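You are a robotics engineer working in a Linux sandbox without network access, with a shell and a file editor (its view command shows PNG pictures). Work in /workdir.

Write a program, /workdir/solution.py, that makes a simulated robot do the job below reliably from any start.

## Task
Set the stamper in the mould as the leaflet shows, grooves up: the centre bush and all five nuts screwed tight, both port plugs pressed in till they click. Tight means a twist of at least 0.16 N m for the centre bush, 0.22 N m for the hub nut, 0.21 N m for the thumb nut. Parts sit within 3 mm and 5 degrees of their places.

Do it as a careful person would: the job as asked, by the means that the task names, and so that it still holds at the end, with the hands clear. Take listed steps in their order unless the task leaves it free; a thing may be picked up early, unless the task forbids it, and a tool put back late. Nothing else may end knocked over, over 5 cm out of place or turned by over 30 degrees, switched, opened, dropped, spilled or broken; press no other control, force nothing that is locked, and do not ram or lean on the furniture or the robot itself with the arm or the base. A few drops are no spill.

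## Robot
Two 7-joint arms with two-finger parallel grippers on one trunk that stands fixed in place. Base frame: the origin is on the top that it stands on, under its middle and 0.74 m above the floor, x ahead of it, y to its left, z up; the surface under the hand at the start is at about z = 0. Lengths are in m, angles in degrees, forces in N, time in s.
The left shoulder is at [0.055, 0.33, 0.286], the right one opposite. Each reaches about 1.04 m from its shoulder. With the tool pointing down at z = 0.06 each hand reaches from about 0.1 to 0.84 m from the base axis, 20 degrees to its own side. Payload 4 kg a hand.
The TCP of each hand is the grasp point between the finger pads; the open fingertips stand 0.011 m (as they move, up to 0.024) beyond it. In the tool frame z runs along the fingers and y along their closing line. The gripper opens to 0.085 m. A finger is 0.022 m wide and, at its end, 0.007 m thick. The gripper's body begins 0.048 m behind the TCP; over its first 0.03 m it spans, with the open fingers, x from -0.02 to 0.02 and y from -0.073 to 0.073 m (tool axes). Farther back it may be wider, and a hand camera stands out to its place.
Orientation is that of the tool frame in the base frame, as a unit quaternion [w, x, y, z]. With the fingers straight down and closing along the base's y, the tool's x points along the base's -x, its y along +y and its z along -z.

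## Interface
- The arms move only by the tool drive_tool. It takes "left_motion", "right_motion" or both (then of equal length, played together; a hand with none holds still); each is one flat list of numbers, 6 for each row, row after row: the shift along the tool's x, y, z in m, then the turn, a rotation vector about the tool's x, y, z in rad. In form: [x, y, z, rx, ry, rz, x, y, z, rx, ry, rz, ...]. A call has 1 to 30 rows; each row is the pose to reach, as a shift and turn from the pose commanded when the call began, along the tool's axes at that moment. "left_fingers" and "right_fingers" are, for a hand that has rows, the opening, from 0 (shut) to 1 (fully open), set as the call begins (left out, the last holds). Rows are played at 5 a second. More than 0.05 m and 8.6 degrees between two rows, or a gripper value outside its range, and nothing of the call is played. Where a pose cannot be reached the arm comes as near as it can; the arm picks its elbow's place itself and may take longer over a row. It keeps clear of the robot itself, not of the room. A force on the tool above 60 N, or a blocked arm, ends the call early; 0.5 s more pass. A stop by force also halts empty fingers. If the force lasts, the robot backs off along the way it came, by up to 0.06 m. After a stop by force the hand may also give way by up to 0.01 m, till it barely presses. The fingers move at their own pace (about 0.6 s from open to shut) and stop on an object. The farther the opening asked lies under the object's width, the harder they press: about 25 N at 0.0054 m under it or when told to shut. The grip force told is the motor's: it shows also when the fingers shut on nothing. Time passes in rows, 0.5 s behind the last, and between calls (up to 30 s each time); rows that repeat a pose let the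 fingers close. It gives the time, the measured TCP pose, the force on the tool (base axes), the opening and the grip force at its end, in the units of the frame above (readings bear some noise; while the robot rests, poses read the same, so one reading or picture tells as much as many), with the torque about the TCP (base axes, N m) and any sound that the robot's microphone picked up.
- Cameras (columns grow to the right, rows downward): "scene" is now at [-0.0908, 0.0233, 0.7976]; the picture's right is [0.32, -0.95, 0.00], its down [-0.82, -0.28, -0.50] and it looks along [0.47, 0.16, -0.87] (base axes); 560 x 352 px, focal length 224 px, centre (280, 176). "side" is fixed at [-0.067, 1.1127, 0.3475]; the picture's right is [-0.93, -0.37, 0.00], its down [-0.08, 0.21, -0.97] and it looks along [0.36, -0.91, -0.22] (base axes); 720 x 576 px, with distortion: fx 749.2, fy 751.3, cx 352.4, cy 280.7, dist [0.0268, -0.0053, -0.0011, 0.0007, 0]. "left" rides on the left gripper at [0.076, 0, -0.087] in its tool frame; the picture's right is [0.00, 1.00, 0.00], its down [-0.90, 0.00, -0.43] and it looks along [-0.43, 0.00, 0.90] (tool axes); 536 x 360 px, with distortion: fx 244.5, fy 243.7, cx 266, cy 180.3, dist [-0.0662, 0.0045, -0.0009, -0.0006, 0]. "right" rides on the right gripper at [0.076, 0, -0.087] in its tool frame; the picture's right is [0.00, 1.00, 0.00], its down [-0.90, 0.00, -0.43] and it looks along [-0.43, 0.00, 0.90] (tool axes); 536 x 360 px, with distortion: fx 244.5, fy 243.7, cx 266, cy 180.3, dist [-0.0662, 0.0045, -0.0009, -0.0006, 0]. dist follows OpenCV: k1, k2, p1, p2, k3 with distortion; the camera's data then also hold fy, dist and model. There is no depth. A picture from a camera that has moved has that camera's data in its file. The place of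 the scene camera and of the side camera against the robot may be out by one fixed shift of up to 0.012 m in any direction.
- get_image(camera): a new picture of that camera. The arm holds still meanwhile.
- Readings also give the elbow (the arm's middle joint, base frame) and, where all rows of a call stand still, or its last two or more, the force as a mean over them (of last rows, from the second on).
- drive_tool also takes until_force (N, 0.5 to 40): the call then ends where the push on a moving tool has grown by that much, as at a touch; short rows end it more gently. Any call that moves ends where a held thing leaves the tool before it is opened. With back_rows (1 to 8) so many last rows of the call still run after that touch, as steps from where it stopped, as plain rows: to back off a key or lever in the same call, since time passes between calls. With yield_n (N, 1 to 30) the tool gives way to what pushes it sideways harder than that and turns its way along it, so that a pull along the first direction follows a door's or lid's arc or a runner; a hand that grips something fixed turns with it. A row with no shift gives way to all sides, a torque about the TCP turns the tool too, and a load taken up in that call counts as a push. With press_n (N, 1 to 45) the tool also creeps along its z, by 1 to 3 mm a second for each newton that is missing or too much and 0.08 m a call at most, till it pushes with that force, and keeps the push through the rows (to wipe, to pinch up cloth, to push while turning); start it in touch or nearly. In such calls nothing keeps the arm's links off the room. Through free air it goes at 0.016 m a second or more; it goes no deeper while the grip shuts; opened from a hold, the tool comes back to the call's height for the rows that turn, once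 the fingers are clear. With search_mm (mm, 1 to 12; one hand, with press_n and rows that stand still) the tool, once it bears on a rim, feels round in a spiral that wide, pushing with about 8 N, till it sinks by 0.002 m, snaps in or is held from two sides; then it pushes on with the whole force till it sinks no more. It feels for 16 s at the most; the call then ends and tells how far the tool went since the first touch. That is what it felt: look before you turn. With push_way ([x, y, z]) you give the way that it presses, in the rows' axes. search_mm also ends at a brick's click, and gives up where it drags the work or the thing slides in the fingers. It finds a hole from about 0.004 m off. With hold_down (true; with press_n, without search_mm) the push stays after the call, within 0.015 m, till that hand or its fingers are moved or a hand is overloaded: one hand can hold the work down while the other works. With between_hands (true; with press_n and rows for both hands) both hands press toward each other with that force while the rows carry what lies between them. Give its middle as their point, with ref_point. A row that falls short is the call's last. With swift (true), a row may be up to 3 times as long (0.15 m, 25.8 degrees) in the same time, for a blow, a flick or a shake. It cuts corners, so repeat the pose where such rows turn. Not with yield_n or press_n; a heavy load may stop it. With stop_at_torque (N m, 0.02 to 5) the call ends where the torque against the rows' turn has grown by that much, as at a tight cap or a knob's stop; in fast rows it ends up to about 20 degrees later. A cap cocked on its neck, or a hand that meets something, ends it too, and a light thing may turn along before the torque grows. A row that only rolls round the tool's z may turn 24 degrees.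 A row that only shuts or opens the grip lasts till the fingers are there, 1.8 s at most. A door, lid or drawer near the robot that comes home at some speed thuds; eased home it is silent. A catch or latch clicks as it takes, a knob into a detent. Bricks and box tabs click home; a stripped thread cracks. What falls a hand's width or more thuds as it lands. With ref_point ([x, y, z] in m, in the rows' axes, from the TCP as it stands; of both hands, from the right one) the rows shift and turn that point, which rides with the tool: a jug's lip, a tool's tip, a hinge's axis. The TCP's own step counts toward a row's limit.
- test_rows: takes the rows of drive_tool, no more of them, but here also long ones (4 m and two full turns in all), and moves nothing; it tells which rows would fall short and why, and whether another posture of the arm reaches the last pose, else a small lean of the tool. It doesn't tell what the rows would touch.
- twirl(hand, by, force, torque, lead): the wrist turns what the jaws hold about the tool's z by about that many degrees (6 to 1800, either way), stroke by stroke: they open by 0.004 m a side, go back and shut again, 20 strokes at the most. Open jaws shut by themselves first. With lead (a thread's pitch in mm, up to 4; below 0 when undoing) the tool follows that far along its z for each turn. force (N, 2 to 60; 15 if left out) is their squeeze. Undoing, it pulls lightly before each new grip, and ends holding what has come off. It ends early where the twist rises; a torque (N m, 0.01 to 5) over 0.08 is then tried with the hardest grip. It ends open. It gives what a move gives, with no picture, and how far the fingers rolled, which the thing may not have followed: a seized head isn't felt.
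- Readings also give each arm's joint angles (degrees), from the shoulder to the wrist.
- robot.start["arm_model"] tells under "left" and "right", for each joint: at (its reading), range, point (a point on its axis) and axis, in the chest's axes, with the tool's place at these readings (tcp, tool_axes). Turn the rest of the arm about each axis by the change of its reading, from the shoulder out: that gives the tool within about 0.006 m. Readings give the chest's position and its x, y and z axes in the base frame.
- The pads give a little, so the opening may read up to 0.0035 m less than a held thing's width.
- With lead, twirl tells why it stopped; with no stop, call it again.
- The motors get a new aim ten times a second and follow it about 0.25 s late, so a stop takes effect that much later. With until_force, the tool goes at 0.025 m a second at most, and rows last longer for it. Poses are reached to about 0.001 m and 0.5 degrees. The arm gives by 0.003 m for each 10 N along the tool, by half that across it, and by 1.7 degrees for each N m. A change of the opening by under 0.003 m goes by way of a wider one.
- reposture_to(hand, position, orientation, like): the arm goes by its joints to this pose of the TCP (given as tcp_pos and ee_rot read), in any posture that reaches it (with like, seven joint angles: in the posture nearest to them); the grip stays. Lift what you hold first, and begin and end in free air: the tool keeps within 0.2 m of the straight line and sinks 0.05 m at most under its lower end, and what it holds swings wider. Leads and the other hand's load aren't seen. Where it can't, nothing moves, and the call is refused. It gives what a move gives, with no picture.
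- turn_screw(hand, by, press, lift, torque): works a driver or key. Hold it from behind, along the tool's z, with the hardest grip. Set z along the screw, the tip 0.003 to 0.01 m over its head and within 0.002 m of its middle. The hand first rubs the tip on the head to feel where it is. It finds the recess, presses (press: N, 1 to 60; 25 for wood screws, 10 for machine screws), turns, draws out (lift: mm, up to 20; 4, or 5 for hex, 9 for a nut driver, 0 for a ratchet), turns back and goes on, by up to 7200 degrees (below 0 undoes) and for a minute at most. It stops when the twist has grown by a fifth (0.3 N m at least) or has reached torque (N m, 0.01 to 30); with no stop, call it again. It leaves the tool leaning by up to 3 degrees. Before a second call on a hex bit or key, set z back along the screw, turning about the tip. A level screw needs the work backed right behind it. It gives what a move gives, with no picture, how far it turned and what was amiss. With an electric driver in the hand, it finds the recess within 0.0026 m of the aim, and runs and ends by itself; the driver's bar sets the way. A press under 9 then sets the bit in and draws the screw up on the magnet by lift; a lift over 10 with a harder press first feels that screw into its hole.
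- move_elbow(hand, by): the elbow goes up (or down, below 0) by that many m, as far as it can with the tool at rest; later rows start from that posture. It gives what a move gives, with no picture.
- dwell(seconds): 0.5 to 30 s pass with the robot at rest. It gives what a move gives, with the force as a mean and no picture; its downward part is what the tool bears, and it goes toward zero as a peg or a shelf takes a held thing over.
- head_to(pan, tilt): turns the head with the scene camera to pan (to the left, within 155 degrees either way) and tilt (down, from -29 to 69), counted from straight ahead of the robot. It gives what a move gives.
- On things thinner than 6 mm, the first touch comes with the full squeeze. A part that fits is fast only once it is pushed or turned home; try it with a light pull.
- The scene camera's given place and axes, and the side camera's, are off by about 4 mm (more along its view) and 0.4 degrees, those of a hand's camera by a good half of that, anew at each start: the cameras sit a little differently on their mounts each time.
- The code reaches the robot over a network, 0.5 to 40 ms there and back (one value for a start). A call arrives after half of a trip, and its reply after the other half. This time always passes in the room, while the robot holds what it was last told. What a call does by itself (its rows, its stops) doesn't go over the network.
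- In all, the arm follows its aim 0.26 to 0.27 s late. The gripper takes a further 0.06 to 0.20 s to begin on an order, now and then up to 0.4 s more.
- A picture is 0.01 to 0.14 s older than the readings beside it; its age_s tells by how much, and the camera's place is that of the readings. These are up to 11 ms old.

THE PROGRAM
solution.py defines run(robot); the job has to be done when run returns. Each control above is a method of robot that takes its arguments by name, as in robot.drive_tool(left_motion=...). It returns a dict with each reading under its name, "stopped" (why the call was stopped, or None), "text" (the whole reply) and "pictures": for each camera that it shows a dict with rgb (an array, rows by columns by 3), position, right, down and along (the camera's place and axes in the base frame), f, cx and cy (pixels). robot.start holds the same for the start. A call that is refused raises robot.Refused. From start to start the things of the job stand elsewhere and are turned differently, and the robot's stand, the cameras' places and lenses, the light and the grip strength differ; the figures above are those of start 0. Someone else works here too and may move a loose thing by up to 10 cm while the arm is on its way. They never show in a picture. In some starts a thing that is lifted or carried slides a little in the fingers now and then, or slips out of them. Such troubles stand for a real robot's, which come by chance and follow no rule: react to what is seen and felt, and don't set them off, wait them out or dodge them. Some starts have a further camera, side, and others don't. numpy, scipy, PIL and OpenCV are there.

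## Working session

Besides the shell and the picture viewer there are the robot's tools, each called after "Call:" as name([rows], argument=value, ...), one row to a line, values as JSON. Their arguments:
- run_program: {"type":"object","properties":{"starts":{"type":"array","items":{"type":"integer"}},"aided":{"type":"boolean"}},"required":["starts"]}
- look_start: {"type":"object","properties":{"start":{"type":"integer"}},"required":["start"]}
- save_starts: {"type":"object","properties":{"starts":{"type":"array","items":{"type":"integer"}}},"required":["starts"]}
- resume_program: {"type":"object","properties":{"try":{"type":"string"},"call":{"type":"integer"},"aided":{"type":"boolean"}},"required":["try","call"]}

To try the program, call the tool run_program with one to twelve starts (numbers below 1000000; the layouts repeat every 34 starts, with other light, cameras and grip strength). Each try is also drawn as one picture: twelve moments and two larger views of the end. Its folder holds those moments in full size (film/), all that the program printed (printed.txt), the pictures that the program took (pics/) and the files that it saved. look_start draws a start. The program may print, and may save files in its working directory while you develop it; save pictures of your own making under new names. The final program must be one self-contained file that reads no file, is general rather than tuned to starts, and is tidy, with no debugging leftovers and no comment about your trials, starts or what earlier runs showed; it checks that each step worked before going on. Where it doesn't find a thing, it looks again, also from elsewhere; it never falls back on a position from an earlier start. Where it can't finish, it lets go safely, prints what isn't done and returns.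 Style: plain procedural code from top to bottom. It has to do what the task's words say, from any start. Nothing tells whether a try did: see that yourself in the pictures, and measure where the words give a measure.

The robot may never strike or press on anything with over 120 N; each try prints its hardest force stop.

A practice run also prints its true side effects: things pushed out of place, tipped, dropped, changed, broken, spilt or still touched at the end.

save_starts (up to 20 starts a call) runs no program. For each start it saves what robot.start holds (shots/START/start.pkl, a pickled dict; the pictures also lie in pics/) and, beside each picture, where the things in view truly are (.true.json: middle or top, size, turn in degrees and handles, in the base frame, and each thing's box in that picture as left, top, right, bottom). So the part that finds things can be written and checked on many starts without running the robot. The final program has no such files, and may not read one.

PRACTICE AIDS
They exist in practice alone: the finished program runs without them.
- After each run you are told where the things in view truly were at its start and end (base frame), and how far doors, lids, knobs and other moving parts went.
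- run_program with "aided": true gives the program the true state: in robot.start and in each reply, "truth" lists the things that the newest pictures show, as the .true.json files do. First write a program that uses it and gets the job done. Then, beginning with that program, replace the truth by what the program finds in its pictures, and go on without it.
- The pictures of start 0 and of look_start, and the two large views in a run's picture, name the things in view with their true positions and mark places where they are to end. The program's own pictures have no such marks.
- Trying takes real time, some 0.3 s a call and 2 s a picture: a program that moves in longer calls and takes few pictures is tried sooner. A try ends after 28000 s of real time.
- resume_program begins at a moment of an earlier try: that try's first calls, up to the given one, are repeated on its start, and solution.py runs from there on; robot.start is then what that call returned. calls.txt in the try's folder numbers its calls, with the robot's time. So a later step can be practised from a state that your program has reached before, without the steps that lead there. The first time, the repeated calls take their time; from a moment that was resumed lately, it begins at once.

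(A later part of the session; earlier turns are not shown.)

Call:
run_program(starts=[0,2,3,4,6,7,9,15,20,25,26,32], aided=true)

```text
start 0: the program ran to its end; ended at 164 s after 113 calls; force stops 0; side effects: none; picture: runs/014_start0/film.png
truly, at the start (base frame, m): guide pillar middle [0.234, 0.635, 0.053], turned 78.0 degrees; guide pillar middle [0.221, 0.577, 0.053], turned 78.0 degrees; nickel stamper middle [0.434, 0.537, 0.051], turned 85.0 degrees; centre pin middle [0.209, 0.518, 0.042], turned 78.0 degrees; clamp ring middle [0.446, -0.091, 0.031], turned -90.0 degrees; spacer sleeve middle [0.175, 0.597, 0.042], turned 78.0 degrees; spacer sleeve middle [0.164, 0.548, 0.042], turned 78.0 degrees; spacer sleeve middle [0.153, 0.499, 0.042], turned 78.0 degrees; spacer sleeve middle [0.142, 0.451, 0.042], turned 78.0 degrees; centre bush middle [0.189, 0.428, 0.053], turned 146.0 degrees; hub nut middle [0.296, -0.081, 0.033], turned -120.0 degrees; thumb nut middle [0.241, -0.005, 0.034], turned 91.0 degrees; thumb nut middle [0.241, -0.055, 0.034], turned 91.0 degrees; thumb nut middle [0.242, -0.105, 0.034], turned 91.0 degrees; thumb nut middle [0.242, -0.155, 0.034], turned 91.0 degrees; red port plug middle [0.326, -0.235, 0.028], turned 32.0 degrees
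truly, at the end (base frame, m): guide pillar middle [0.234, 0.636, 0.053], turned 80.0 degrees; guide pillar middle [0.221, 0.577, 0.053], turned 78.0 degrees; nickel stamper middle [0.435, 0.537, 0.051], turned 83.0 degrees; centre pin middle [0.209, 0.518, 0.042], turned 78.0 degrees; clamp ring middle [0.446, -0.091, 0.031], turned -90.0 degrees; spacer sleeve middle [0.175, 0.597, 0.042], turned 78.0 degrees; spacer sleeve middle [0.164, 0.548, 0.042], turned 78.0 degrees; spacer sleeve middle [0.153, 0.499, 0.042], turned 78.0 degrees; spacer sleeve middle [0.142, 0.451, 0.042], turned 78.0 degrees; centre bush middle [0.189, 0.428, 0.053], turned 146.0 degrees; hub nut middle [0.296, -0.081, 0.033], turned -120.0 degrees; thumb nut middle [0.241, -0.005, 0.034], turned 91.0 degrees; thumb nut middle [0.241, -0.055, 0.034], turned 91.0 degrees; thumb nut middle [0.242, -0.105, 0.034], turned 91.0 degrees; thumb nut middle [0.242, -0.155, 0.034], turned 91.0 degrees; red port plug middle [0.326, -0.235, 0.028], turned 32.0 degrees

start 2: the program ran to its end; ended at 157 s after 115 calls; force stops 0; side effects: none; picture: runs/014_start2/film.png
truly, at the start (base frame, m): guide pillar middle [0.202, 0.264, 0.053], turned 112.0 degrees; guide pillar middle [0.224, 0.208, 0.053], turned 112.0 degrees; nickel stamper middle [0.484, 0.18, 0.051], turned 86.0 degrees; centre pin middle [0.246, 0.152, 0.042], turned 112.0 degrees; clamp ring middle [0.476, -0.513, 0.031], turned -89.0 degrees; spacer sleeve middle [0.173, 0.199, 0.042], turned 112.0 degrees; spacer sleeve middle [0.192, 0.152, 0.042], turned 112.0 degrees; spacer sleeve middle [0.21, 0.106, 0.042], turned 112.0 degrees; spacer sleeve middle [0.229, 0.059, 0.042], turned 112.0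 degrees; centre bush middle [0.273, 0.088, 0.053], turned 112.0 degrees; hub nut middle [0.292, -0.436, 0.033], turned 91.0 degrees; thumb nut middle [0.239, -0.387, 0.034], turned 91.0 degrees; thumb nut middle [0.24, -0.437, 0.034], turned 91.0 degrees; thumb nut middle [0.241, -0.487, 0.034], turned 91.0 degrees; thumb nut middle [0.242, -0.537, 0.034], turned 91.0 degrees; red port plug middle [0.414, -0.345, 0.017], turned -42.0 degrees
truly, at the end (base frame, m): guide pillar middle [0.202, 0.263, 0.053], turned 111.0 degrees; guide pillar middle [0.224, 0.208, 0.053], turned 112.0 degrees; nickel stamper middle [0.484, 0.179, 0.051], turned 86.0 degrees; centre pin middle [0.246, 0.152, 0.042], turned 112.0 degrees; clamp ring middle [0.476, -0.513, 0.031], turned -89.0 degrees; spacer sleeve middle [0.173, 0.199, 0.042], turned 112.0 degrees; spacer sleeve middle [0.192, 0.152, 0.042], turned 112.0 degrees; spacer sleeve middle [0.21, 0.106, 0.042], turned 112.0 degrees; spacer sleeve middle [0.229, 0.059, 0.042], turned 112.0 degrees; centre bush middle [0.273, 0.088, 0.053], turned 112.0 degrees; hub nut middle [0.292, -0.436, 0.033], turned 91.0 degrees; thumb nut middle [0.239, -0.387, 0.034], turned 91.0 degrees; thumb nut middle [0.24, -0.437, 0.034], turned 91.0 degrees; thumb nut middle [0.241, -0.487, 0.034], turned 91.0 degrees; thumb nut middle [0.242, -0.537, 0.034], turned 91.0 degrees; red port plug middle [0.414, -0.345, 0.017], turned -42.0 degrees

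start 3: the program ran to its end; ended at 152 s after 114 calls; force stops 0; side effects: none; picture: runs/014_start3/film.png
truly, at the start (base frame, m): guide pillar middle [0.302, 0.169, 0.053], turned 90.0 degrees; guide pillar middle [0.302, 0.109, 0.053], turned 90.0 degrees; nickel stamper middle [0.45, 0.049, 0.051], turned 91.0 degrees; centre pin middle [0.302, 0.049, 0.042], turned 90.0 degrees; clamp ring middle [0.424, -0.607, 0.031], turned -81.0 degrees; spacer sleeve middle [0.252, 0.119, 0.042], turned 90.0 degrees; spacer sleeve middle [0.252, 0.069, 0.042], turned 90.0 degrees; spacer sleeve middle [0.252, 0.019, 0.042], turned 90.0 degrees; spacer sleeve middle [0.251, -0.031, 0.042], turned 90.0 degrees; centre bush middle [0.303, -0.021, 0.053], turned 90.0 degrees; hub nut middle [0.212, -0.561, 0.033], turned 104.0 degrees; thumb nut middle [0.149, -0.525, 0.034], turned 104.0 degrees; thumb nut middle [0.162, -0.574, 0.034], turned 104.0 degrees; thumb nut middle [0.174, -0.622, 0.034], turned 104.0 degrees; thumb nut middle [0.186, -0.671, 0.034], turned 104.0 degrees; red port plug middle [0.121, -0.715, 0.011], turned -88.0 degrees
truly, at the end (base frame, m): guide pillar middle [0.301, 0.169, 0.053], turned 90.0 degrees; guide pillar middle [0.302, 0.109, 0.053], turned 90.0 degrees; nickel stamper middle [0.45, 0.048, 0.051], turned 91.0 degrees; centre pin middle [0.302, 0.049, 0.042], turned 90.0 degrees; clamp ring middle [0.424, -0.607, 0.031], turned -81.0 degrees; spacer sleeve middle [0.252, 0.119, 0.042], turned 90.0 degrees; spacer sleeve middle [0.252, 0.069, 0.042], turned 90.0 degrees; spacer sleeve middle [0.252, 0.019, 0.042], turned 90.0 degrees; spacer sleeve middle [0.251, -0.031, 0.042], turned 90.0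 degrees; centre bush middle [0.303, -0.021, 0.053], turned 90.0 degrees; hub nut middle [0.212, -0.561, 0.033], turned 104.0 degrees; thumb nut middle [0.149, -0.525, 0.034], turned 104.0 degrees; thumb nut middle [0.162, -0.574, 0.034], turned 104.0 degrees; thumb nut middle [0.174, -0.622, 0.034], turned 104.0 degrees; thumb nut middle [0.186, -0.671, 0.034], turned 104.0 degrees; red port plug middle [0.121, -0.715, 0.011], turned -88.0 degrees

start 4: the program ran to its end; ended at 152 s after 114 calls; force stops 0; side effects: none; picture: runs/014_start4/film.png
truly, at the start (base frame, m): guide pillar middle [0.185, 0.176, 0.053], turned 104.0 degrees; guide pillar middle [0.199, 0.118, 0.053], turned 104.0 degrees; nickel stamper middle [0.421, 0.042, 0.051], turned 76.0 degrees; centre pin middle [0.214, 0.06, 0.042], turned 104.0 degrees; clamp ring middle [0.441, -0.616, 0.031], turned -90.0 degrees; spacer sleeve middle [0.148, 0.115, 0.042], turned 104.0 degrees; spacer sleeve middle [0.161, 0.067, 0.042], turned 104.0 degrees; spacer sleeve middle [0.173, 0.018, 0.042], turned 104.0 degrees; spacer sleeve middle [0.185, -0.03, 0.042], turned 104.0 degrees; centre bush middle [0.233, 0.01, 0.053], turned 85.0 degrees; hub nut middle [0.272, -0.605, 0.033], turned 120.0 degrees; thumb nut middle [0.207, -0.496, 0.034], turned 95.0 degrees; thumb nut middle [0.211, -0.546, 0.034], turned 95.0 degrees; thumb nut middle [0.216, -0.596, 0.034], turned 95.0 degrees; thumb nut middle [0.22, -0.646, 0.034], turned 95.0 degrees; red port plug middle [0.195, -0.307, 0.017], turned 13.0 degrees
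truly, at the end (base frame, m): guide pillar middle [0.184, 0.176, 0.053], turned 104.0 degrees; guide pillar middle [0.199, 0.118, 0.053], turned 104.0 degrees; nickel stamper middle [0.42, 0.042, 0.051], turned 75.0 degrees; centre pin middle [0.214, 0.06, 0.042], turned 104.0 degrees; clamp ring middle [0.441, -0.616, 0.031], turned -90.0 degrees; spacer sleeve middle [0.148, 0.115, 0.042], turned 104.0 degrees; spacer sleeve middle [0.161, 0.067, 0.042], turned 104.0 degrees; spacer sleeve middle [0.173, 0.018, 0.042], turned 104.0 degrees; spacer sleeve middle [0.185, -0.03, 0.042], turned 104.0 degrees; centre bush middle [0.233, 0.01, 0.053], turned 85.0 degrees; hub nut middle [0.272, -0.605, 0.033], turned 120.0 degrees; thumb nut middle [0.207, -0.496, 0.034], turned 95.0 degrees; thumb nut middle [0.211, -0.546, 0.034], turned 95.0 degrees; thumb nut middle [0.216, -0.596, 0.034], turned 95.0 degrees; thumb nut middle [0.22, -0.646, 0.034], turned 95.0 degrees; red port plug middle [0.195, -0.307, 0.017], turned 13.0 degrees

start 6: the program ran to its end; ended at 166 s after 113 calls; force stops 0; side effects: none; picture: runs/014_start6/film.png
truly, at the start (base frame, m): guide pillar middle [0.245, 0.617, 0.053], turned 76.0 degrees; guide pillar middle [0.231, 0.558, 0.053], turned 76.0 degrees; nickel stamper middle [0.446, 0.587, 0.051], turned 100.0 degrees; centre pin middle [0.217, 0.5, 0.042], turned 76.0 degrees; clamp ring middle [0.406, -0.068, 0.031], turned -94.0 degrees; spacer sleeve middle [0.185, 0.58, 0.042], turned 76.0 degrees; spacer sleeve middle [0.173, 0.531, 0.042], turned 76.0 degrees; spacer sleeve middle [0.162, 0.483, 0.042], turned 76.0 degrees; spacer sleeve middle [0.15, 0.434, 0.042], turned 76.0 degrees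; centre bush middle [0.203, 0.432, 0.053], turned 76.0 degrees; hub nut middle [0.179, -0.021, 0.033], turned 99.0 degrees; thumb nut middle [0.12, 0.021, 0.034], turned 99.0 degrees; thumb nut middle [0.127, -0.029, 0.034], turned 99.0 degrees; thumb nut middle [0.135, -0.078, 0.034], turned 99.0 degrees; thumb nut middle [0.142, -0.128, 0.034], turned 99.0 degrees; red port plug middle [0.141, -0.254, 0.017], turned 139.0 degrees
truly, at the end (base frame, m): guide pillar middle [0.245, 0.617, 0.053], turned 82.0 degrees; guide pillar middle [0.231, 0.558, 0.053], turned 76.0 degrees; nickel stamper middle [0.447, 0.588, 0.051], turned 102.0 degrees; centre pin middle [0.217, 0.5, 0.042], turned 76.0 degrees; clamp ring middle [0.406, -0.068, 0.031], turned -94.0 degrees; spacer sleeve middle [0.185, 0.58, 0.042], turned 76.0 degrees; spacer sleeve middle [0.173, 0.531, 0.042], turned 76.0 degrees; spacer sleeve middle [0.162, 0.483, 0.042], turned 76.0 degrees; spacer sleeve middle [0.15, 0.434, 0.042], turned 76.0 degrees; centre bush middle [0.203, 0.432, 0.053], turned 76.0 degrees; hub nut middle [0.179, -0.021, 0.033], turned 99.0 degrees; thumb nut middle [0.12, 0.021, 0.034], turned 99.0 degrees; thumb nut middle [0.127, -0.029, 0.034], turned 99.0 degrees; thumb nut middle [0.135, -0.078, 0.034], turned 99.0 degrees; thumb nut middle [0.142, -0.128, 0.034], turned 99.0 degrees; red port plug middle [0.141, -0.254, 0.017], turned 139.0 degrees

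start 7: the program ran to its end; ended at 165 s after 113 calls; force stops 0; side effects: none; picture: runs/014_start7/film.png
truly, at the start (base frame, m): guide pillar middle [0.276, 0.639, 0.053], turned 86.0 degrees; guide pillar middle [0.272, 0.579, 0.053], turned 86.0 degrees; nickel stamper middle [0.429, 0.514, 0.051], turned 91.0 degrees; centre pin middle [0.267, 0.519, 0.042], turned 86.0 degrees; clamp ring middle [0.37, -0.041, 0.031], turned -95.0 degrees; spacer sleeve middle [0.223, 0.593, 0.042], turned 86.0 degrees; spacer sleeve middle [0.219, 0.543, 0.042], turned 86.0 degrees; spacer sleeve middle [0.215, 0.493, 0.042], turned 86.0 degrees; spacer sleeve middle [0.211, 0.443, 0.042], turned 86.0 degrees; centre bush middle [0.264, 0.449, 0.053], turned 86.0 degrees; hub nut middle [0.184, -0.009, 0.033], turned 93.0 degrees; thumb nut middle [0.13, 0.038, 0.034], turned 93.0 degrees; thumb nut middle [0.132, -0.012, 0.034], turned 93.0 degrees; thumb nut middle [0.135, -0.062, 0.034], turned 93.0 degrees; thumb nut middle [0.138, -0.112, 0.034], turned 93.0 degrees; red port plug middle [0.18, 0.108, 0.017], turned -151.0 degrees
truly, at the end (base frame, m): guide pillar middle [0.275, 0.64, 0.053], turned 85.0 degrees; guide pillar middle [0.272, 0.579, 0.053], turned 86.0 degrees; nickel stamper middle [0.428, 0.515, 0.051], turned 93.0 degrees; centre pin middle [0.267, 0.519, 0.042], turned 86.0 degrees; clamp ring middle [0.37, -0.041, 0.031], turned -95.0 degrees; spacer sleeve middle [0.223, 0.593, 0.042], turned 86.0 degrees; spacer sleeve middle [0.219, 0.543, 0.042], turned 86.0 degrees; spacer sleeve middle [0.215, 0.493, 0.042], turned 86.0 degrees; spacer sleeve middle [0.211, 0.443, 0.042], turned 86.0 degrees;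 centre bush middle [0.264, 0.449, 0.053], turned 86.0 degrees; hub nut middle [0.184, -0.009, 0.033], turned 93.0 degrees; thumb nut middle [0.13, 0.038, 0.034], turned 93.0 degrees; thumb nut middle [0.132, -0.012, 0.034], turned 93.0 degrees; thumb nut middle [0.135, -0.062, 0.034], turned 93.0 degrees; thumb nut middle [0.138, -0.112, 0.034], turned 93.0 degrees; red port plug middle [0.18, 0.108, 0.017], turned -151.0 degrees

start 9: the program ran to its end; ended at 164 s after 113 calls; force stops 0; side effects: md pillar on the floor; picture: runs/014_start9/film.png
truly, at the start (base frame, m): guide pillar middle [0.184, 0.636, 0.053], turned 97.0 degrees; guide pillar middle [0.191, 0.577, 0.053], turned 97.0 degrees; nickel stamper middle [0.375, 0.582, 0.051], turned 98.0 degrees; centre pin middle [0.199, 0.517, 0.042], turned 97.0 degrees; clamp ring middle [0.433, -0.091, 0.031], turned -97.0 degrees; spacer sleeve middle [0.14, 0.58, 0.042], turned 97.0 degrees; spacer sleeve middle [0.146, 0.531, 0.042], turned 97.0 degrees; spacer sleeve middle [0.153, 0.481, 0.042], turned 97.0 degrees; spacer sleeve middle [0.159, 0.431, 0.042], turned 97.0 degrees; centre bush middle [0.209, 0.448, 0.053], turned 97.0 degrees; hub nut middle [0.169, 0.043, 0.033], turned 108.0 degrees; thumb nut middle [0.104, 0.074, 0.034], turned 108.0 degrees; thumb nut middle [0.12, 0.026, 0.034], turned 108.0 degrees; thumb nut middle [0.135, -0.021, 0.034], turned 108.0 degrees; thumb nut middle [0.151, -0.069, 0.034], turned 108.0 degrees; red port plug middle [0.144, -0.18, 0.017], turned -92.0 degrees
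truly, at the end (base frame, m): guide pillar middle [0.157, 1.365, -0.729], turned 0.0 degrees; guide pillar middle [0.191, 0.576, 0.053], turned 97.0 degrees; nickel stamper middle [0.374, 0.583, 0.051], turned 98.0 degrees; centre pin middle [0.199, 0.517, 0.042], turned 97.0 degrees; clamp ring middle [0.433, -0.091, 0.031], turned -97.0 degrees; spacer sleeve middle [0.14, 0.58, 0.042], turned 97.0 degrees; spacer sleeve middle [0.146, 0.531, 0.042], turned 97.0 degrees; spacer sleeve middle [0.153, 0.481, 0.042], turned 97.0 degrees; spacer sleeve middle [0.159, 0.431, 0.042], turned 97.0 degrees; centre bush middle [0.209, 0.448, 0.053], turned 97.0 degrees; thumb nut middle [0.104, 0.074, 0.034], turned 108.0 degrees; thumb nut middle [0.12, 0.026, 0.034], turned 108.0 degrees; thumb nut middle [0.135, -0.021, 0.034], turned 108.0 degrees; thumb nut middle [0.151, -0.069, 0.034], turned 108.0 degrees; red port plug middle [0.144, -0.18, 0.017], turned -92.0 degrees; blue port plug middle [0.36, 0.035, 0.011], turned -176.0 degrees

start 15: the program ran to its end; ended at 151 s after 115 calls; force stops 0; side effects: none; picture: runs/014_start15/film.png
truly, at the start (base frame, m): guide pillar middle [0.289, 0.224, 0.053], turned 63.0 degrees; guide pillar middle [0.263, 0.171, 0.053], turned 63.0 degrees; nickel stamper middle [0.482, 0.173, 0.051], turned 86.0 degrees; centre pin middle [0.236, 0.117, 0.042], turned 63.0 degrees; clamp ring middle [0.49, -0.51, 0.031], turned -87.0 degrees; spacer sleeve middle [0.222, 0.202, 0.042], turned 63.0 degrees; spacer sleeve middle [0.2, 0.158, 0.042], turned 63.0 degrees; spacer sleeve middle [0.177, 0.113, 0.042], turned 63.0 degrees; spacer sleeve middle [0.155, 0.068, 0.042], turned 63.0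 degrees; centre bush middle [0.25, 0.251, 0.053], turned 128.0 degrees; hub nut middle [0.288, -0.476, 0.033], turned -92.0 degrees; thumb nut middle [0.238, -0.402, 0.034], turned 85.0 degrees; thumb nut middle [0.233, -0.452, 0.034], turned 85.0 degrees; thumb nut middle [0.229, -0.502, 0.034], turned 85.0 degrees; thumb nut middle [0.224, -0.552, 0.034], turned 85.0 degrees; red port plug middle [0.355, -0.369, 0.011], turned -176.0 degrees
truly, at the end (base frame, m): guide pillar middle [0.289, 0.224, 0.053], turned 63.0 degrees; guide pillar middle [0.263, 0.171, 0.053], turned 63.0 degrees; nickel stamper middle [0.483, 0.173, 0.051], turned 86.0 degrees; centre pin middle [0.236, 0.117, 0.042], turned 63.0 degrees; clamp ring middle [0.49, -0.51, 0.031], turned -87.0 degrees; spacer sleeve middle [0.222, 0.202, 0.042], turned 63.0 degrees; spacer sleeve middle [0.2, 0.158, 0.042], turned 63.0 degrees; spacer sleeve middle [0.177, 0.113, 0.042], turned 63.0 degrees; spacer sleeve middle [0.155, 0.068, 0.042], turned 63.0 degrees; centre bush middle [0.25, 0.251, 0.053], turned 128.0 degrees; hub nut middle [0.288, -0.476, 0.033], turned -92.0 degrees; thumb nut middle [0.238, -0.402, 0.034], turned 85.0 degrees; thumb nut middle [0.233, -0.452, 0.034], turned 85.0 degrees; thumb nut middle [0.229, -0.502, 0.034], turned 85.0 degrees; thumb nut middle [0.224, -0.552, 0.034], turned 85.0 degrees; red port plug middle [0.355, -0.369, 0.011], turned -176.0 degrees

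start 20: the program ran to its end; ended at 166 s after 113 calls; force stops 0; side effects: none; picture: runs/014_start20/film.png
truly, at the start (base frame, m): guide pillar middle [0.244, 0.678, 0.053], turned 105.0 degrees; guide pillar middle [0.259, 0.62, 0.053], turned 105.0 degrees; nickel stamper middle [0.456, 0.525, 0.051], turned 91.0 degrees; centre pin middle [0.274, 0.562, 0.042], turned 105.0 degrees; clamp ring middle [0.377, -0.061, 0.031], turned -101.0 degrees; spacer sleeve middle [0.208, 0.617, 0.042], turned 105.0 degrees; spacer sleeve middle [0.221, 0.569, 0.042], turned 105.0 degrees; spacer sleeve middle [0.234, 0.52, 0.042], turned 105.0 degrees; spacer sleeve middle [0.247, 0.472, 0.042], turned 105.0 degrees; centre bush middle [0.28, 0.506, 0.053], turned -151.0 degrees; hub nut middle [0.172, -0.037, 0.033], turned 95.0 degrees; thumb nut middle [0.116, 0.009, 0.034], turned 95.0 degrees; thumb nut middle [0.12, -0.041, 0.034], turned 95.0 degrees; thumb nut middle [0.124, -0.091, 0.034], turned 95.0 degrees; thumb nut middle [0.128, -0.141, 0.034], turned 95.0 degrees; red port plug middle [0.105, -0.228, 0.028], turned -173.0 degrees
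truly, at the end (base frame, m): guide pillar middle [0.182, 0.796, 0.011], turned -70.0 degrees; guide pillar middle [0.259, 0.62, 0.053], turned 105.0 degrees; nickel stamper middle [0.456, 0.525, 0.051], turned 97.0 degrees; centre pin middle [0.274, 0.562, 0.042], turned 105.0 degrees; clamp ring middle [0.377, -0.061, 0.031], turned -101.0 degrees; spacer sleeve middle [0.208, 0.617, 0.042], turned 105.0 degrees; spacer sleeve middle [0.221, 0.569, 0.042], turned 105.0 degrees; spacer sleeve middle [0.234, 0.52, 0.042], turned 105.0 degrees; spacer sleeve middle [0.247, 0.472, 0.042], turned 105.0 degrees; centre bush middle [0.28, 0.506, 0.053], turned -151.0 degrees; hub nut middle [0.172, -0.037, 0.033], turned 95.0 degrees; thumb nut middle [0.116, 0.009, 0.034], turned 95.0 degrees; thumb nut middle [0.12, -0.041, 0.034], turned 95.0 degrees; thumb nut middle [0.124, -0.091, 0.034], turned 95.0 degrees; thumb nut middle [0.128, -0.141, 0.034], turned 95.0 degrees; setting board middle [0.245, 0.575, 0.017], turned -75.0 degrees

start 25: the program ran to its end; ended at 153 s after 114 calls; force stops 0; side effects: none; picture: runs/014_start25/film.png
truly, at the start (base frame, m): guide pillar middle [0.188, 0.169, 0.053], turned 106.0 degrees; guide pillar middle [0.205, 0.112, 0.053], turned 106.0 degrees; nickel stamper middle [0.443, 0.061, 0.051], turned 80.0 degrees; centre pin middle [0.222, 0.054, 0.042], turned 106.0 degrees; clamp ring middle [0.46, -0.619, 0.031], turned -81.0 degrees; spacer sleeve middle [0.154, 0.107, 0.042], turned 106.0 degrees; spacer sleeve middle [0.168, 0.059, 0.042], turned 106.0 degrees; spacer sleeve middle [0.182, 0.011, 0.042], turned 106.0 degrees; spacer sleeve middle [0.197, -0.037, 0.042], turned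 106.0 degrees; centre bush middle [0.244, -0.013, 0.053], turned 106.0 degrees; hub nut middle [0.252, -0.686, 0.033], turned 113.0 degrees; thumb nut middle [0.156, -0.5, 0.034], turned 111.0 degrees; thumb nut middle [0.174, -0.547, 0.034], turned 111.0 degrees; thumb nut middle [0.192, -0.594, 0.034], turned 111.0 degrees; thumb nut middle [0.21, -0.64, 0.034], turned 111.0 degrees; red port plug middle [0.318, -0.559, 0.011], turned 117.0 degrees
truly, at the end (base frame, m): guide pillar middle [0.187, 0.169, 0.053], turned 106.0 degrees; guide pillar middle [0.205, 0.112, 0.053], turned 106.0 degrees; nickel stamper middle [0.441, 0.061, 0.051], turned 76.0 degrees; centre pin middle [0.222, 0.054, 0.042], turned 106.0 degrees; clamp ring middle [0.46, -0.619, 0.031], turned -81.0 degrees; spacer sleeve middle [0.154, 0.107, 0.042], turned 106.0 degrees; spacer sleeve middle [0.168, 0.059, 0.042], turned 106.0 degrees; spacer sleeve middle [0.182, 0.011, 0.042], turned 106.0 degrees; spacer sleeve middle [0.197, -0.037, 0.042], turned 106.0 degrees; centre bush middle [0.244, -0.013, 0.053], turned 106.0 degrees; hub nut middle [0.252, -0.686, 0.033], turned 113.0 degrees; thumb nut middle [0.156, -0.5, 0.034], turned 111.0 degrees; thumb nut middle [0.174, -0.547, 0.034], turned 111.0 degrees; thumb nut middle [0.192, -0.594, 0.034], turned 111.0 degrees; thumb nut middle [0.21, -0.64, 0.034], turned 111.0 degrees; red port plug middle [0.318, -0.559, 0.011], turned 117.0 degrees

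start 26: the program ran to its end; ended at 157 s after 113 calls; force stops 0; side effects: none; picture: runs/014_start26/film.png
truly, at the start (base frame, m): guide pillar middle [0.292, 0.476, 0.053], turned 84.0 degrees; guide pillar middle [0.286, 0.416, 0.053], turned 84.0 degrees; nickel stamper middle [0.486, 0.366, 0.051], turned 93.0 degrees; centre pin middle [0.28, 0.357, 0.042], turned 84.0 degrees; clamp ring middle [0.449, -0.28, 0.031], turned -90.0 degrees; spacer sleeve middle [0.237, 0.431, 0.042], turned 84.0 degrees; spacer sleeve middle [0.232, 0.382, 0.042], turned 84.0 degrees; spacer sleeve middle [0.227, 0.332, 0.042], turned 84.0 degrees; spacer sleeve middle [0.222, 0.282, 0.042], turned 84.0 degrees; centre bush middle [0.276, 0.307, 0.053], turned 2.0 degrees; hub nut middle [0.258, -0.268, 0.033], turned 104.0 degrees; thumb nut middle [0.195, -0.232, 0.034], turned 104.0 degrees; thumb nut middle [0.207, -0.281, 0.034], turned 104.0 degrees; thumb nut middle [0.219, -0.329, 0.034], turned 104.0 degrees; thumb nut middle [0.231, -0.378, 0.034], turned 104.0 degrees; red port plug middle [0.37, -0.515, 0.017], turned -130.0 degrees
truly, at the end (base frame, m): guide pillar middle [0.292, 0.475, 0.053], turned 84.0 degrees; guide pillar middle [0.286, 0.416, 0.053], turned 84.0 degrees; nickel stamper middle [0.485, 0.366, 0.051], turned 87.0 degrees; centre pin middle [0.28, 0.357, 0.042], turned 84.0 degrees; clamp ring middle [0.449, -0.28, 0.031], turned -90.0 degrees; spacer sleeve middle [0.237, 0.432, 0.042], turned 84.0 degrees; spacer sleeve middle [0.232, 0.382, 0.042], turned 84.0 degrees; spacer sleeve middle [0.227, 0.332, 0.042], turned 84.0 degrees; spacer sleeve middle [0.222, 0.282, 0.042], turned 84.0 degrees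; centre bush middle [0.276, 0.307, 0.053], turned 2.0 degrees; hub nut middle [0.258, -0.268, 0.033], turned 104.0 degrees; thumb nut middle [0.195, -0.232, 0.034], turned 104.0 degrees; thumb nut middle [0.207, -0.281, 0.034], turned 104.0 degrees; thumb nut middle [0.219, -0.329, 0.034], turned 104.0 degrees; thumb nut middle [0.231, -0.378, 0.034], turned 104.0 degrees; red port plug middle [0.37, -0.515, 0.017], turned -130.0 degrees

start 32: the program ran to its end; ended at 155 s after 113 calls; force stops 0; side effects: none; picture: runs/014_start32/film.png
truly, at the start (base frame, m): guide pillar middle [0.228, 0.49, 0.053], turned 84.0 degrees; guide pillar middle [0.222, 0.431, 0.053], turned 84.0 degrees; nickel stamper middle [0.395, 0.343, 0.051], turned 91.0 degrees; centre pin middle [0.215, 0.371, 0.042], turned 84.0 degrees; clamp ring middle [0.376, -0.311, 0.031], turned -87.0 degrees; spacer sleeve middle [0.173, 0.446, 0.042], turned 84.0 degrees; spacer sleeve middle [0.168, 0.396, 0.042], turned 84.0 degrees; spacer sleeve middle [0.162, 0.347, 0.042], turned 84.0 degrees; spacer sleeve middle [0.157, 0.297, 0.042], turned 84.0 degrees; centre bush middle [0.209, 0.301, 0.053], turned 84.0 degrees; hub nut middle [0.211, -0.222, 0.033], turned 93.0 degrees; thumb nut middle [0.159, -0.183, 0.034], turned 88.0 degrees; thumb nut middle [0.158, -0.233, 0.034], turned 88.0 degrees; thumb nut middle [0.156, -0.283, 0.034], turned 88.0 degrees; thumb nut middle [0.155, -0.333, 0.034], turned 88.0 degrees; red port plug middle [0.172, -0.447, 0.017], turned 175.0 degrees
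truly, at the end (base frame, m): guide pillar middle [0.229, 0.49, 0.053], turned 88.0 degrees; guide pillar middle [0.222, 0.431, 0.053], turned 84.0 degrees; nickel stamper middle [0.396, 0.343, 0.051], turned 84.0 degrees; centre pin middle [0.215, 0.371, 0.042], turned 84.0 degrees; clamp ring middle [0.376, -0.311, 0.031], turned -87.0 degrees; spacer sleeve middle [0.173, 0.446, 0.042], turned 84.0 degrees; spacer sleeve middle [0.168, 0.396, 0.042], turned 84.0 degrees; spacer sleeve middle [0.162, 0.347, 0.042], turned 84.0 degrees; spacer sleeve middle [0.157, 0.297, 0.042], turned 84.0 degrees; centre bush middle [0.209, 0.301, 0.053], turned 84.0 degrees; hub nut middle [0.211, -0.222, 0.033], turned 93.0 degrees; thumb nut middle [0.159, -0.183, 0.034], turned 88.0 degrees; thumb nut middle [0.158, -0.233, 0.034], turned 88.0 degrees; thumb nut middle [0.156, -0.283, 0.034], turned 88.0 degrees; thumb nut middle [0.155, -0.333, 0.034], turned 88.0 degrees; red port plug middle [0.172, -0.447, 0.017], turned 175.0 degrees
```

```bash
cd /workdir; for d in runs/014*; do echo $d; grep -v -e '^grip' -e '^lift' -e '^over' -e '^down' -e '^left' -e 'changed by as much' -e 'moved \[\]' $d/log.txt | cut -c1-250; done
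```

```text
runs/014_start0
[(2, 0, 20, 0), (2, 1, 19, 0), (1, 0, 20, 0), (1, 1, 19, 0), (1, 0, 20, 0), (1, 0, 20, 0), (1, 1, 20, 0)]
[(1, 0, 43, 0), (1, 1, 43, 0), (1, 0, 42, 0), (1, 0, 42, 0), (1, 0, 42, 0), (1, 0, 42, 0), (1, 0, 42, 0)]
real 181.40368223190308
runs/014_start15
[(2, 0, 20, 0), (1, 0, 19, 0), (2, 0, 20, 0), (2, 0, 20, 0), (1, 0, 20, 0), (1, 0, 20, 0), (1, 0, 20, 0)]
[(4, 0, 41, 0), (4, 0, 41, 0), (4, 0, 41, 0), (4, 0, 42, 0), (4, 0, 42, 0), (4, 0, 42, 0), (4, 0, 42, 0)]
real 185.55426168441772
runs/014_start2
[(1, 1, 19, 0), (0, 1, 19, 0), (0, 0, 19, 0), (1, 0, 19, 0), (1, 0, 19, 0), (1, 0, 19, 0), (0, 0, 19, 0)]
[(17, 0, 37, 0), (16, 0, 37, 0), (16, 0, 37, 0), (16, 0, 37, 0), (16, 0, 37, 0), (16, 1, 37, 0), (16, 0, 37, 0)]
real 177.34973978996277
runs/014_start20
[(0, 0, 21, 0), (0, 0, 21, 0), (1, 0, 21, 0), (0, 0, 20, 0), (0, 1, 20, 0), (0, 1, 21, 0), (0, 1, 21, 0)]
[(1, 1, 42, 1), (1, 0, 43, 0), (0, 1, 43, 3), (-1, 0, 42, 3), (-3, 1, 42, 11), (-4, 1, 42, 11), (-4, 1, 42, 13)]
real 190.2978482246399
runs/014_start25
[(-1, 1, 21, 0), (-1, 1, 21, 0), (-1, 1, 21, 0), (-1, 1, 21, 0), (-1, 1, 21, 0), (-2, 0, 21, 0), (-1, 0, 21, 0)]
moved [('nickel stamper', [0.443, 0.061, 0.051], [0.441, 0.061, 0.051])]
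[(9, 0, 40, 0), (9, 1, 41, 0), (9, 1, 41, 0), (9, 1, 41, 0), (9, 0, 40, 0), (10, 1, 40, 0), (9, 1, 41, 0)]
real 178.60453844070435
runs/014_start26
[(1, 1, 20, 0), (1, 0, 20, 0), (0, 1, 21, 0), (0, 1, 20, 0), (-1, 1, 21, 0), (0, 1, 22, 0), (0, 1, 21, 0)]
[(0, 1, 43, 1), (0, 1, 43, 1), (0, 1, 42, 1), (0, 0, 42, 1), (-1, 0, 42, 1), (-1, 0, 45, 0), (0, 0, 45, 0)]
real 182.31244111061096
runs/014_start3
[(2, 1, 20, 0), (1, 1, 20, 0), (2, 1, 20, 0), (1, 1, 19, 0), (2, 0, 20, 0), (2, 1, 20, 0), (1, 1, 20, 0)]
[(0, 0, 41, 0), (0, 0, 42, 0), (0, 1, 42, 0), (0, 0, 41, 0), (0, 0, 42, 0), (0, 0, 42, 0), (0, 1, 42, 0)]
real 194.50152158737183
runs/014_start32
[(1, 0, 20, 0), (1, 1, 21, 0), (1, 1, 21, 0), (1, 1, 21, 0), (1, 0, 21, 0), (0, 1, 21, 0), (0, 0, 21, 0)]
[(7, 1, 41, 0), (6, 0, 41, 0), (6, 0, 41, 0), (6, 0, 41, 0), (6, 1, 41, 0), (7, 0, 41, 0), (6, 1, 41, 0)]
real 200.21292066574097
runs/014_start4
[(1, 0, 20, 0), (1, 1, 19, 0), (1, 0, 20, 0), (1, 1, 20, 0), (1, 0, 19, 0), (0, 0, 19, 0), (0, 1, 19, 0)]
[(10, 1, 40, 0), (11, 0, 41, 0), (11, 1, 41, 0), (11, 0, 44, 0), (12, 0, 43, 0), (11, 0, 44, 0), (12, 0, 45, 0)]
real 176.2414309978485
runs/014_start6
[(1, 0, 21, 0), (1, 0, 21, 0), (1, 1, 21, 0), (2, 0, 21, 0), (1, 1, 21, 0), (1, 0, 21, 0), (1, 1, 21, 0)]
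   ! ['stopped in row 1 (left hand): the held thing left the tool; the commanded pose is now the measured one']
[(1, 0, 73, 0), (327, -414, 114, 0), (2, 1, 116, 0), (327, -414, 116, 0), (3, 1, 116, 0), (325, -415, 115, 0), (2, 1, 117, 0)]
real 202.38811254501343
runs/014_start7
[(0, 0, 19, 0), (-1, 0, 20, 0), (-1, -1, 20, 0), (0, 0, 19, 0), (0, 0, 20, 0), (0, -1, 20, 0), (0, 0, 20, 0)]
[(2, 0, 41, 1), (2, 0, 41, 1), (2, 0, 42, 1), (1, 0, 42, 1), (1, 0, 41, 1), (1, 0, 42, 0), (1, 0, 41, 0)]
real 187.54193305969238
runs/014_start9
[(1, -1, 20, 0), (1, -1, 20, 0), (1, 0, 20, 0), (1, -1, 20, 0), (1, 0, 20, 0), (2, -1, 20, 0), (1, 0, 20, 0)]
[(0, 0, 43, 0), (1, 0, 42, 0), (-6, 0, 43, 13), (-6, 0, 43, 13), (-6, -1, 42, 15), (-6, 0, 43, 15), (-6, 0, 42, 15)]
   ! ['heard: thud, thud']
real 192.31940078735352
```

```bash
cd /workdir
python3 - <<'E'
import cv2,numpy as np
I=[cv2.resize(cv2.imread(f'/workdir/runs/014_start{s}/{n}.png'),(300,190)) for n in('backl','backr') for s in(0,3,6,15,25,32)]
top=np.vstack([np.hstack(I[:6]),np.hstack(I[6:])])
J=[cv2.resize(cv2.imread(f'/workdir/runs/014_start{s}/{n}.png'),(450,302)) for s,n in[(20,'scene'),(20,'sright0'),(20,'sright1'),(20,'sright2'),(0,'sright1'),(3,'scene1'),(3,'sright0'),(9,'sright2')]]
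cv2.imwrite('/tmp/m.png',np.vstack([top,np.hstack(J[:4]),np.hstack(J[4:])]))
E
```

```text
(no output)
```

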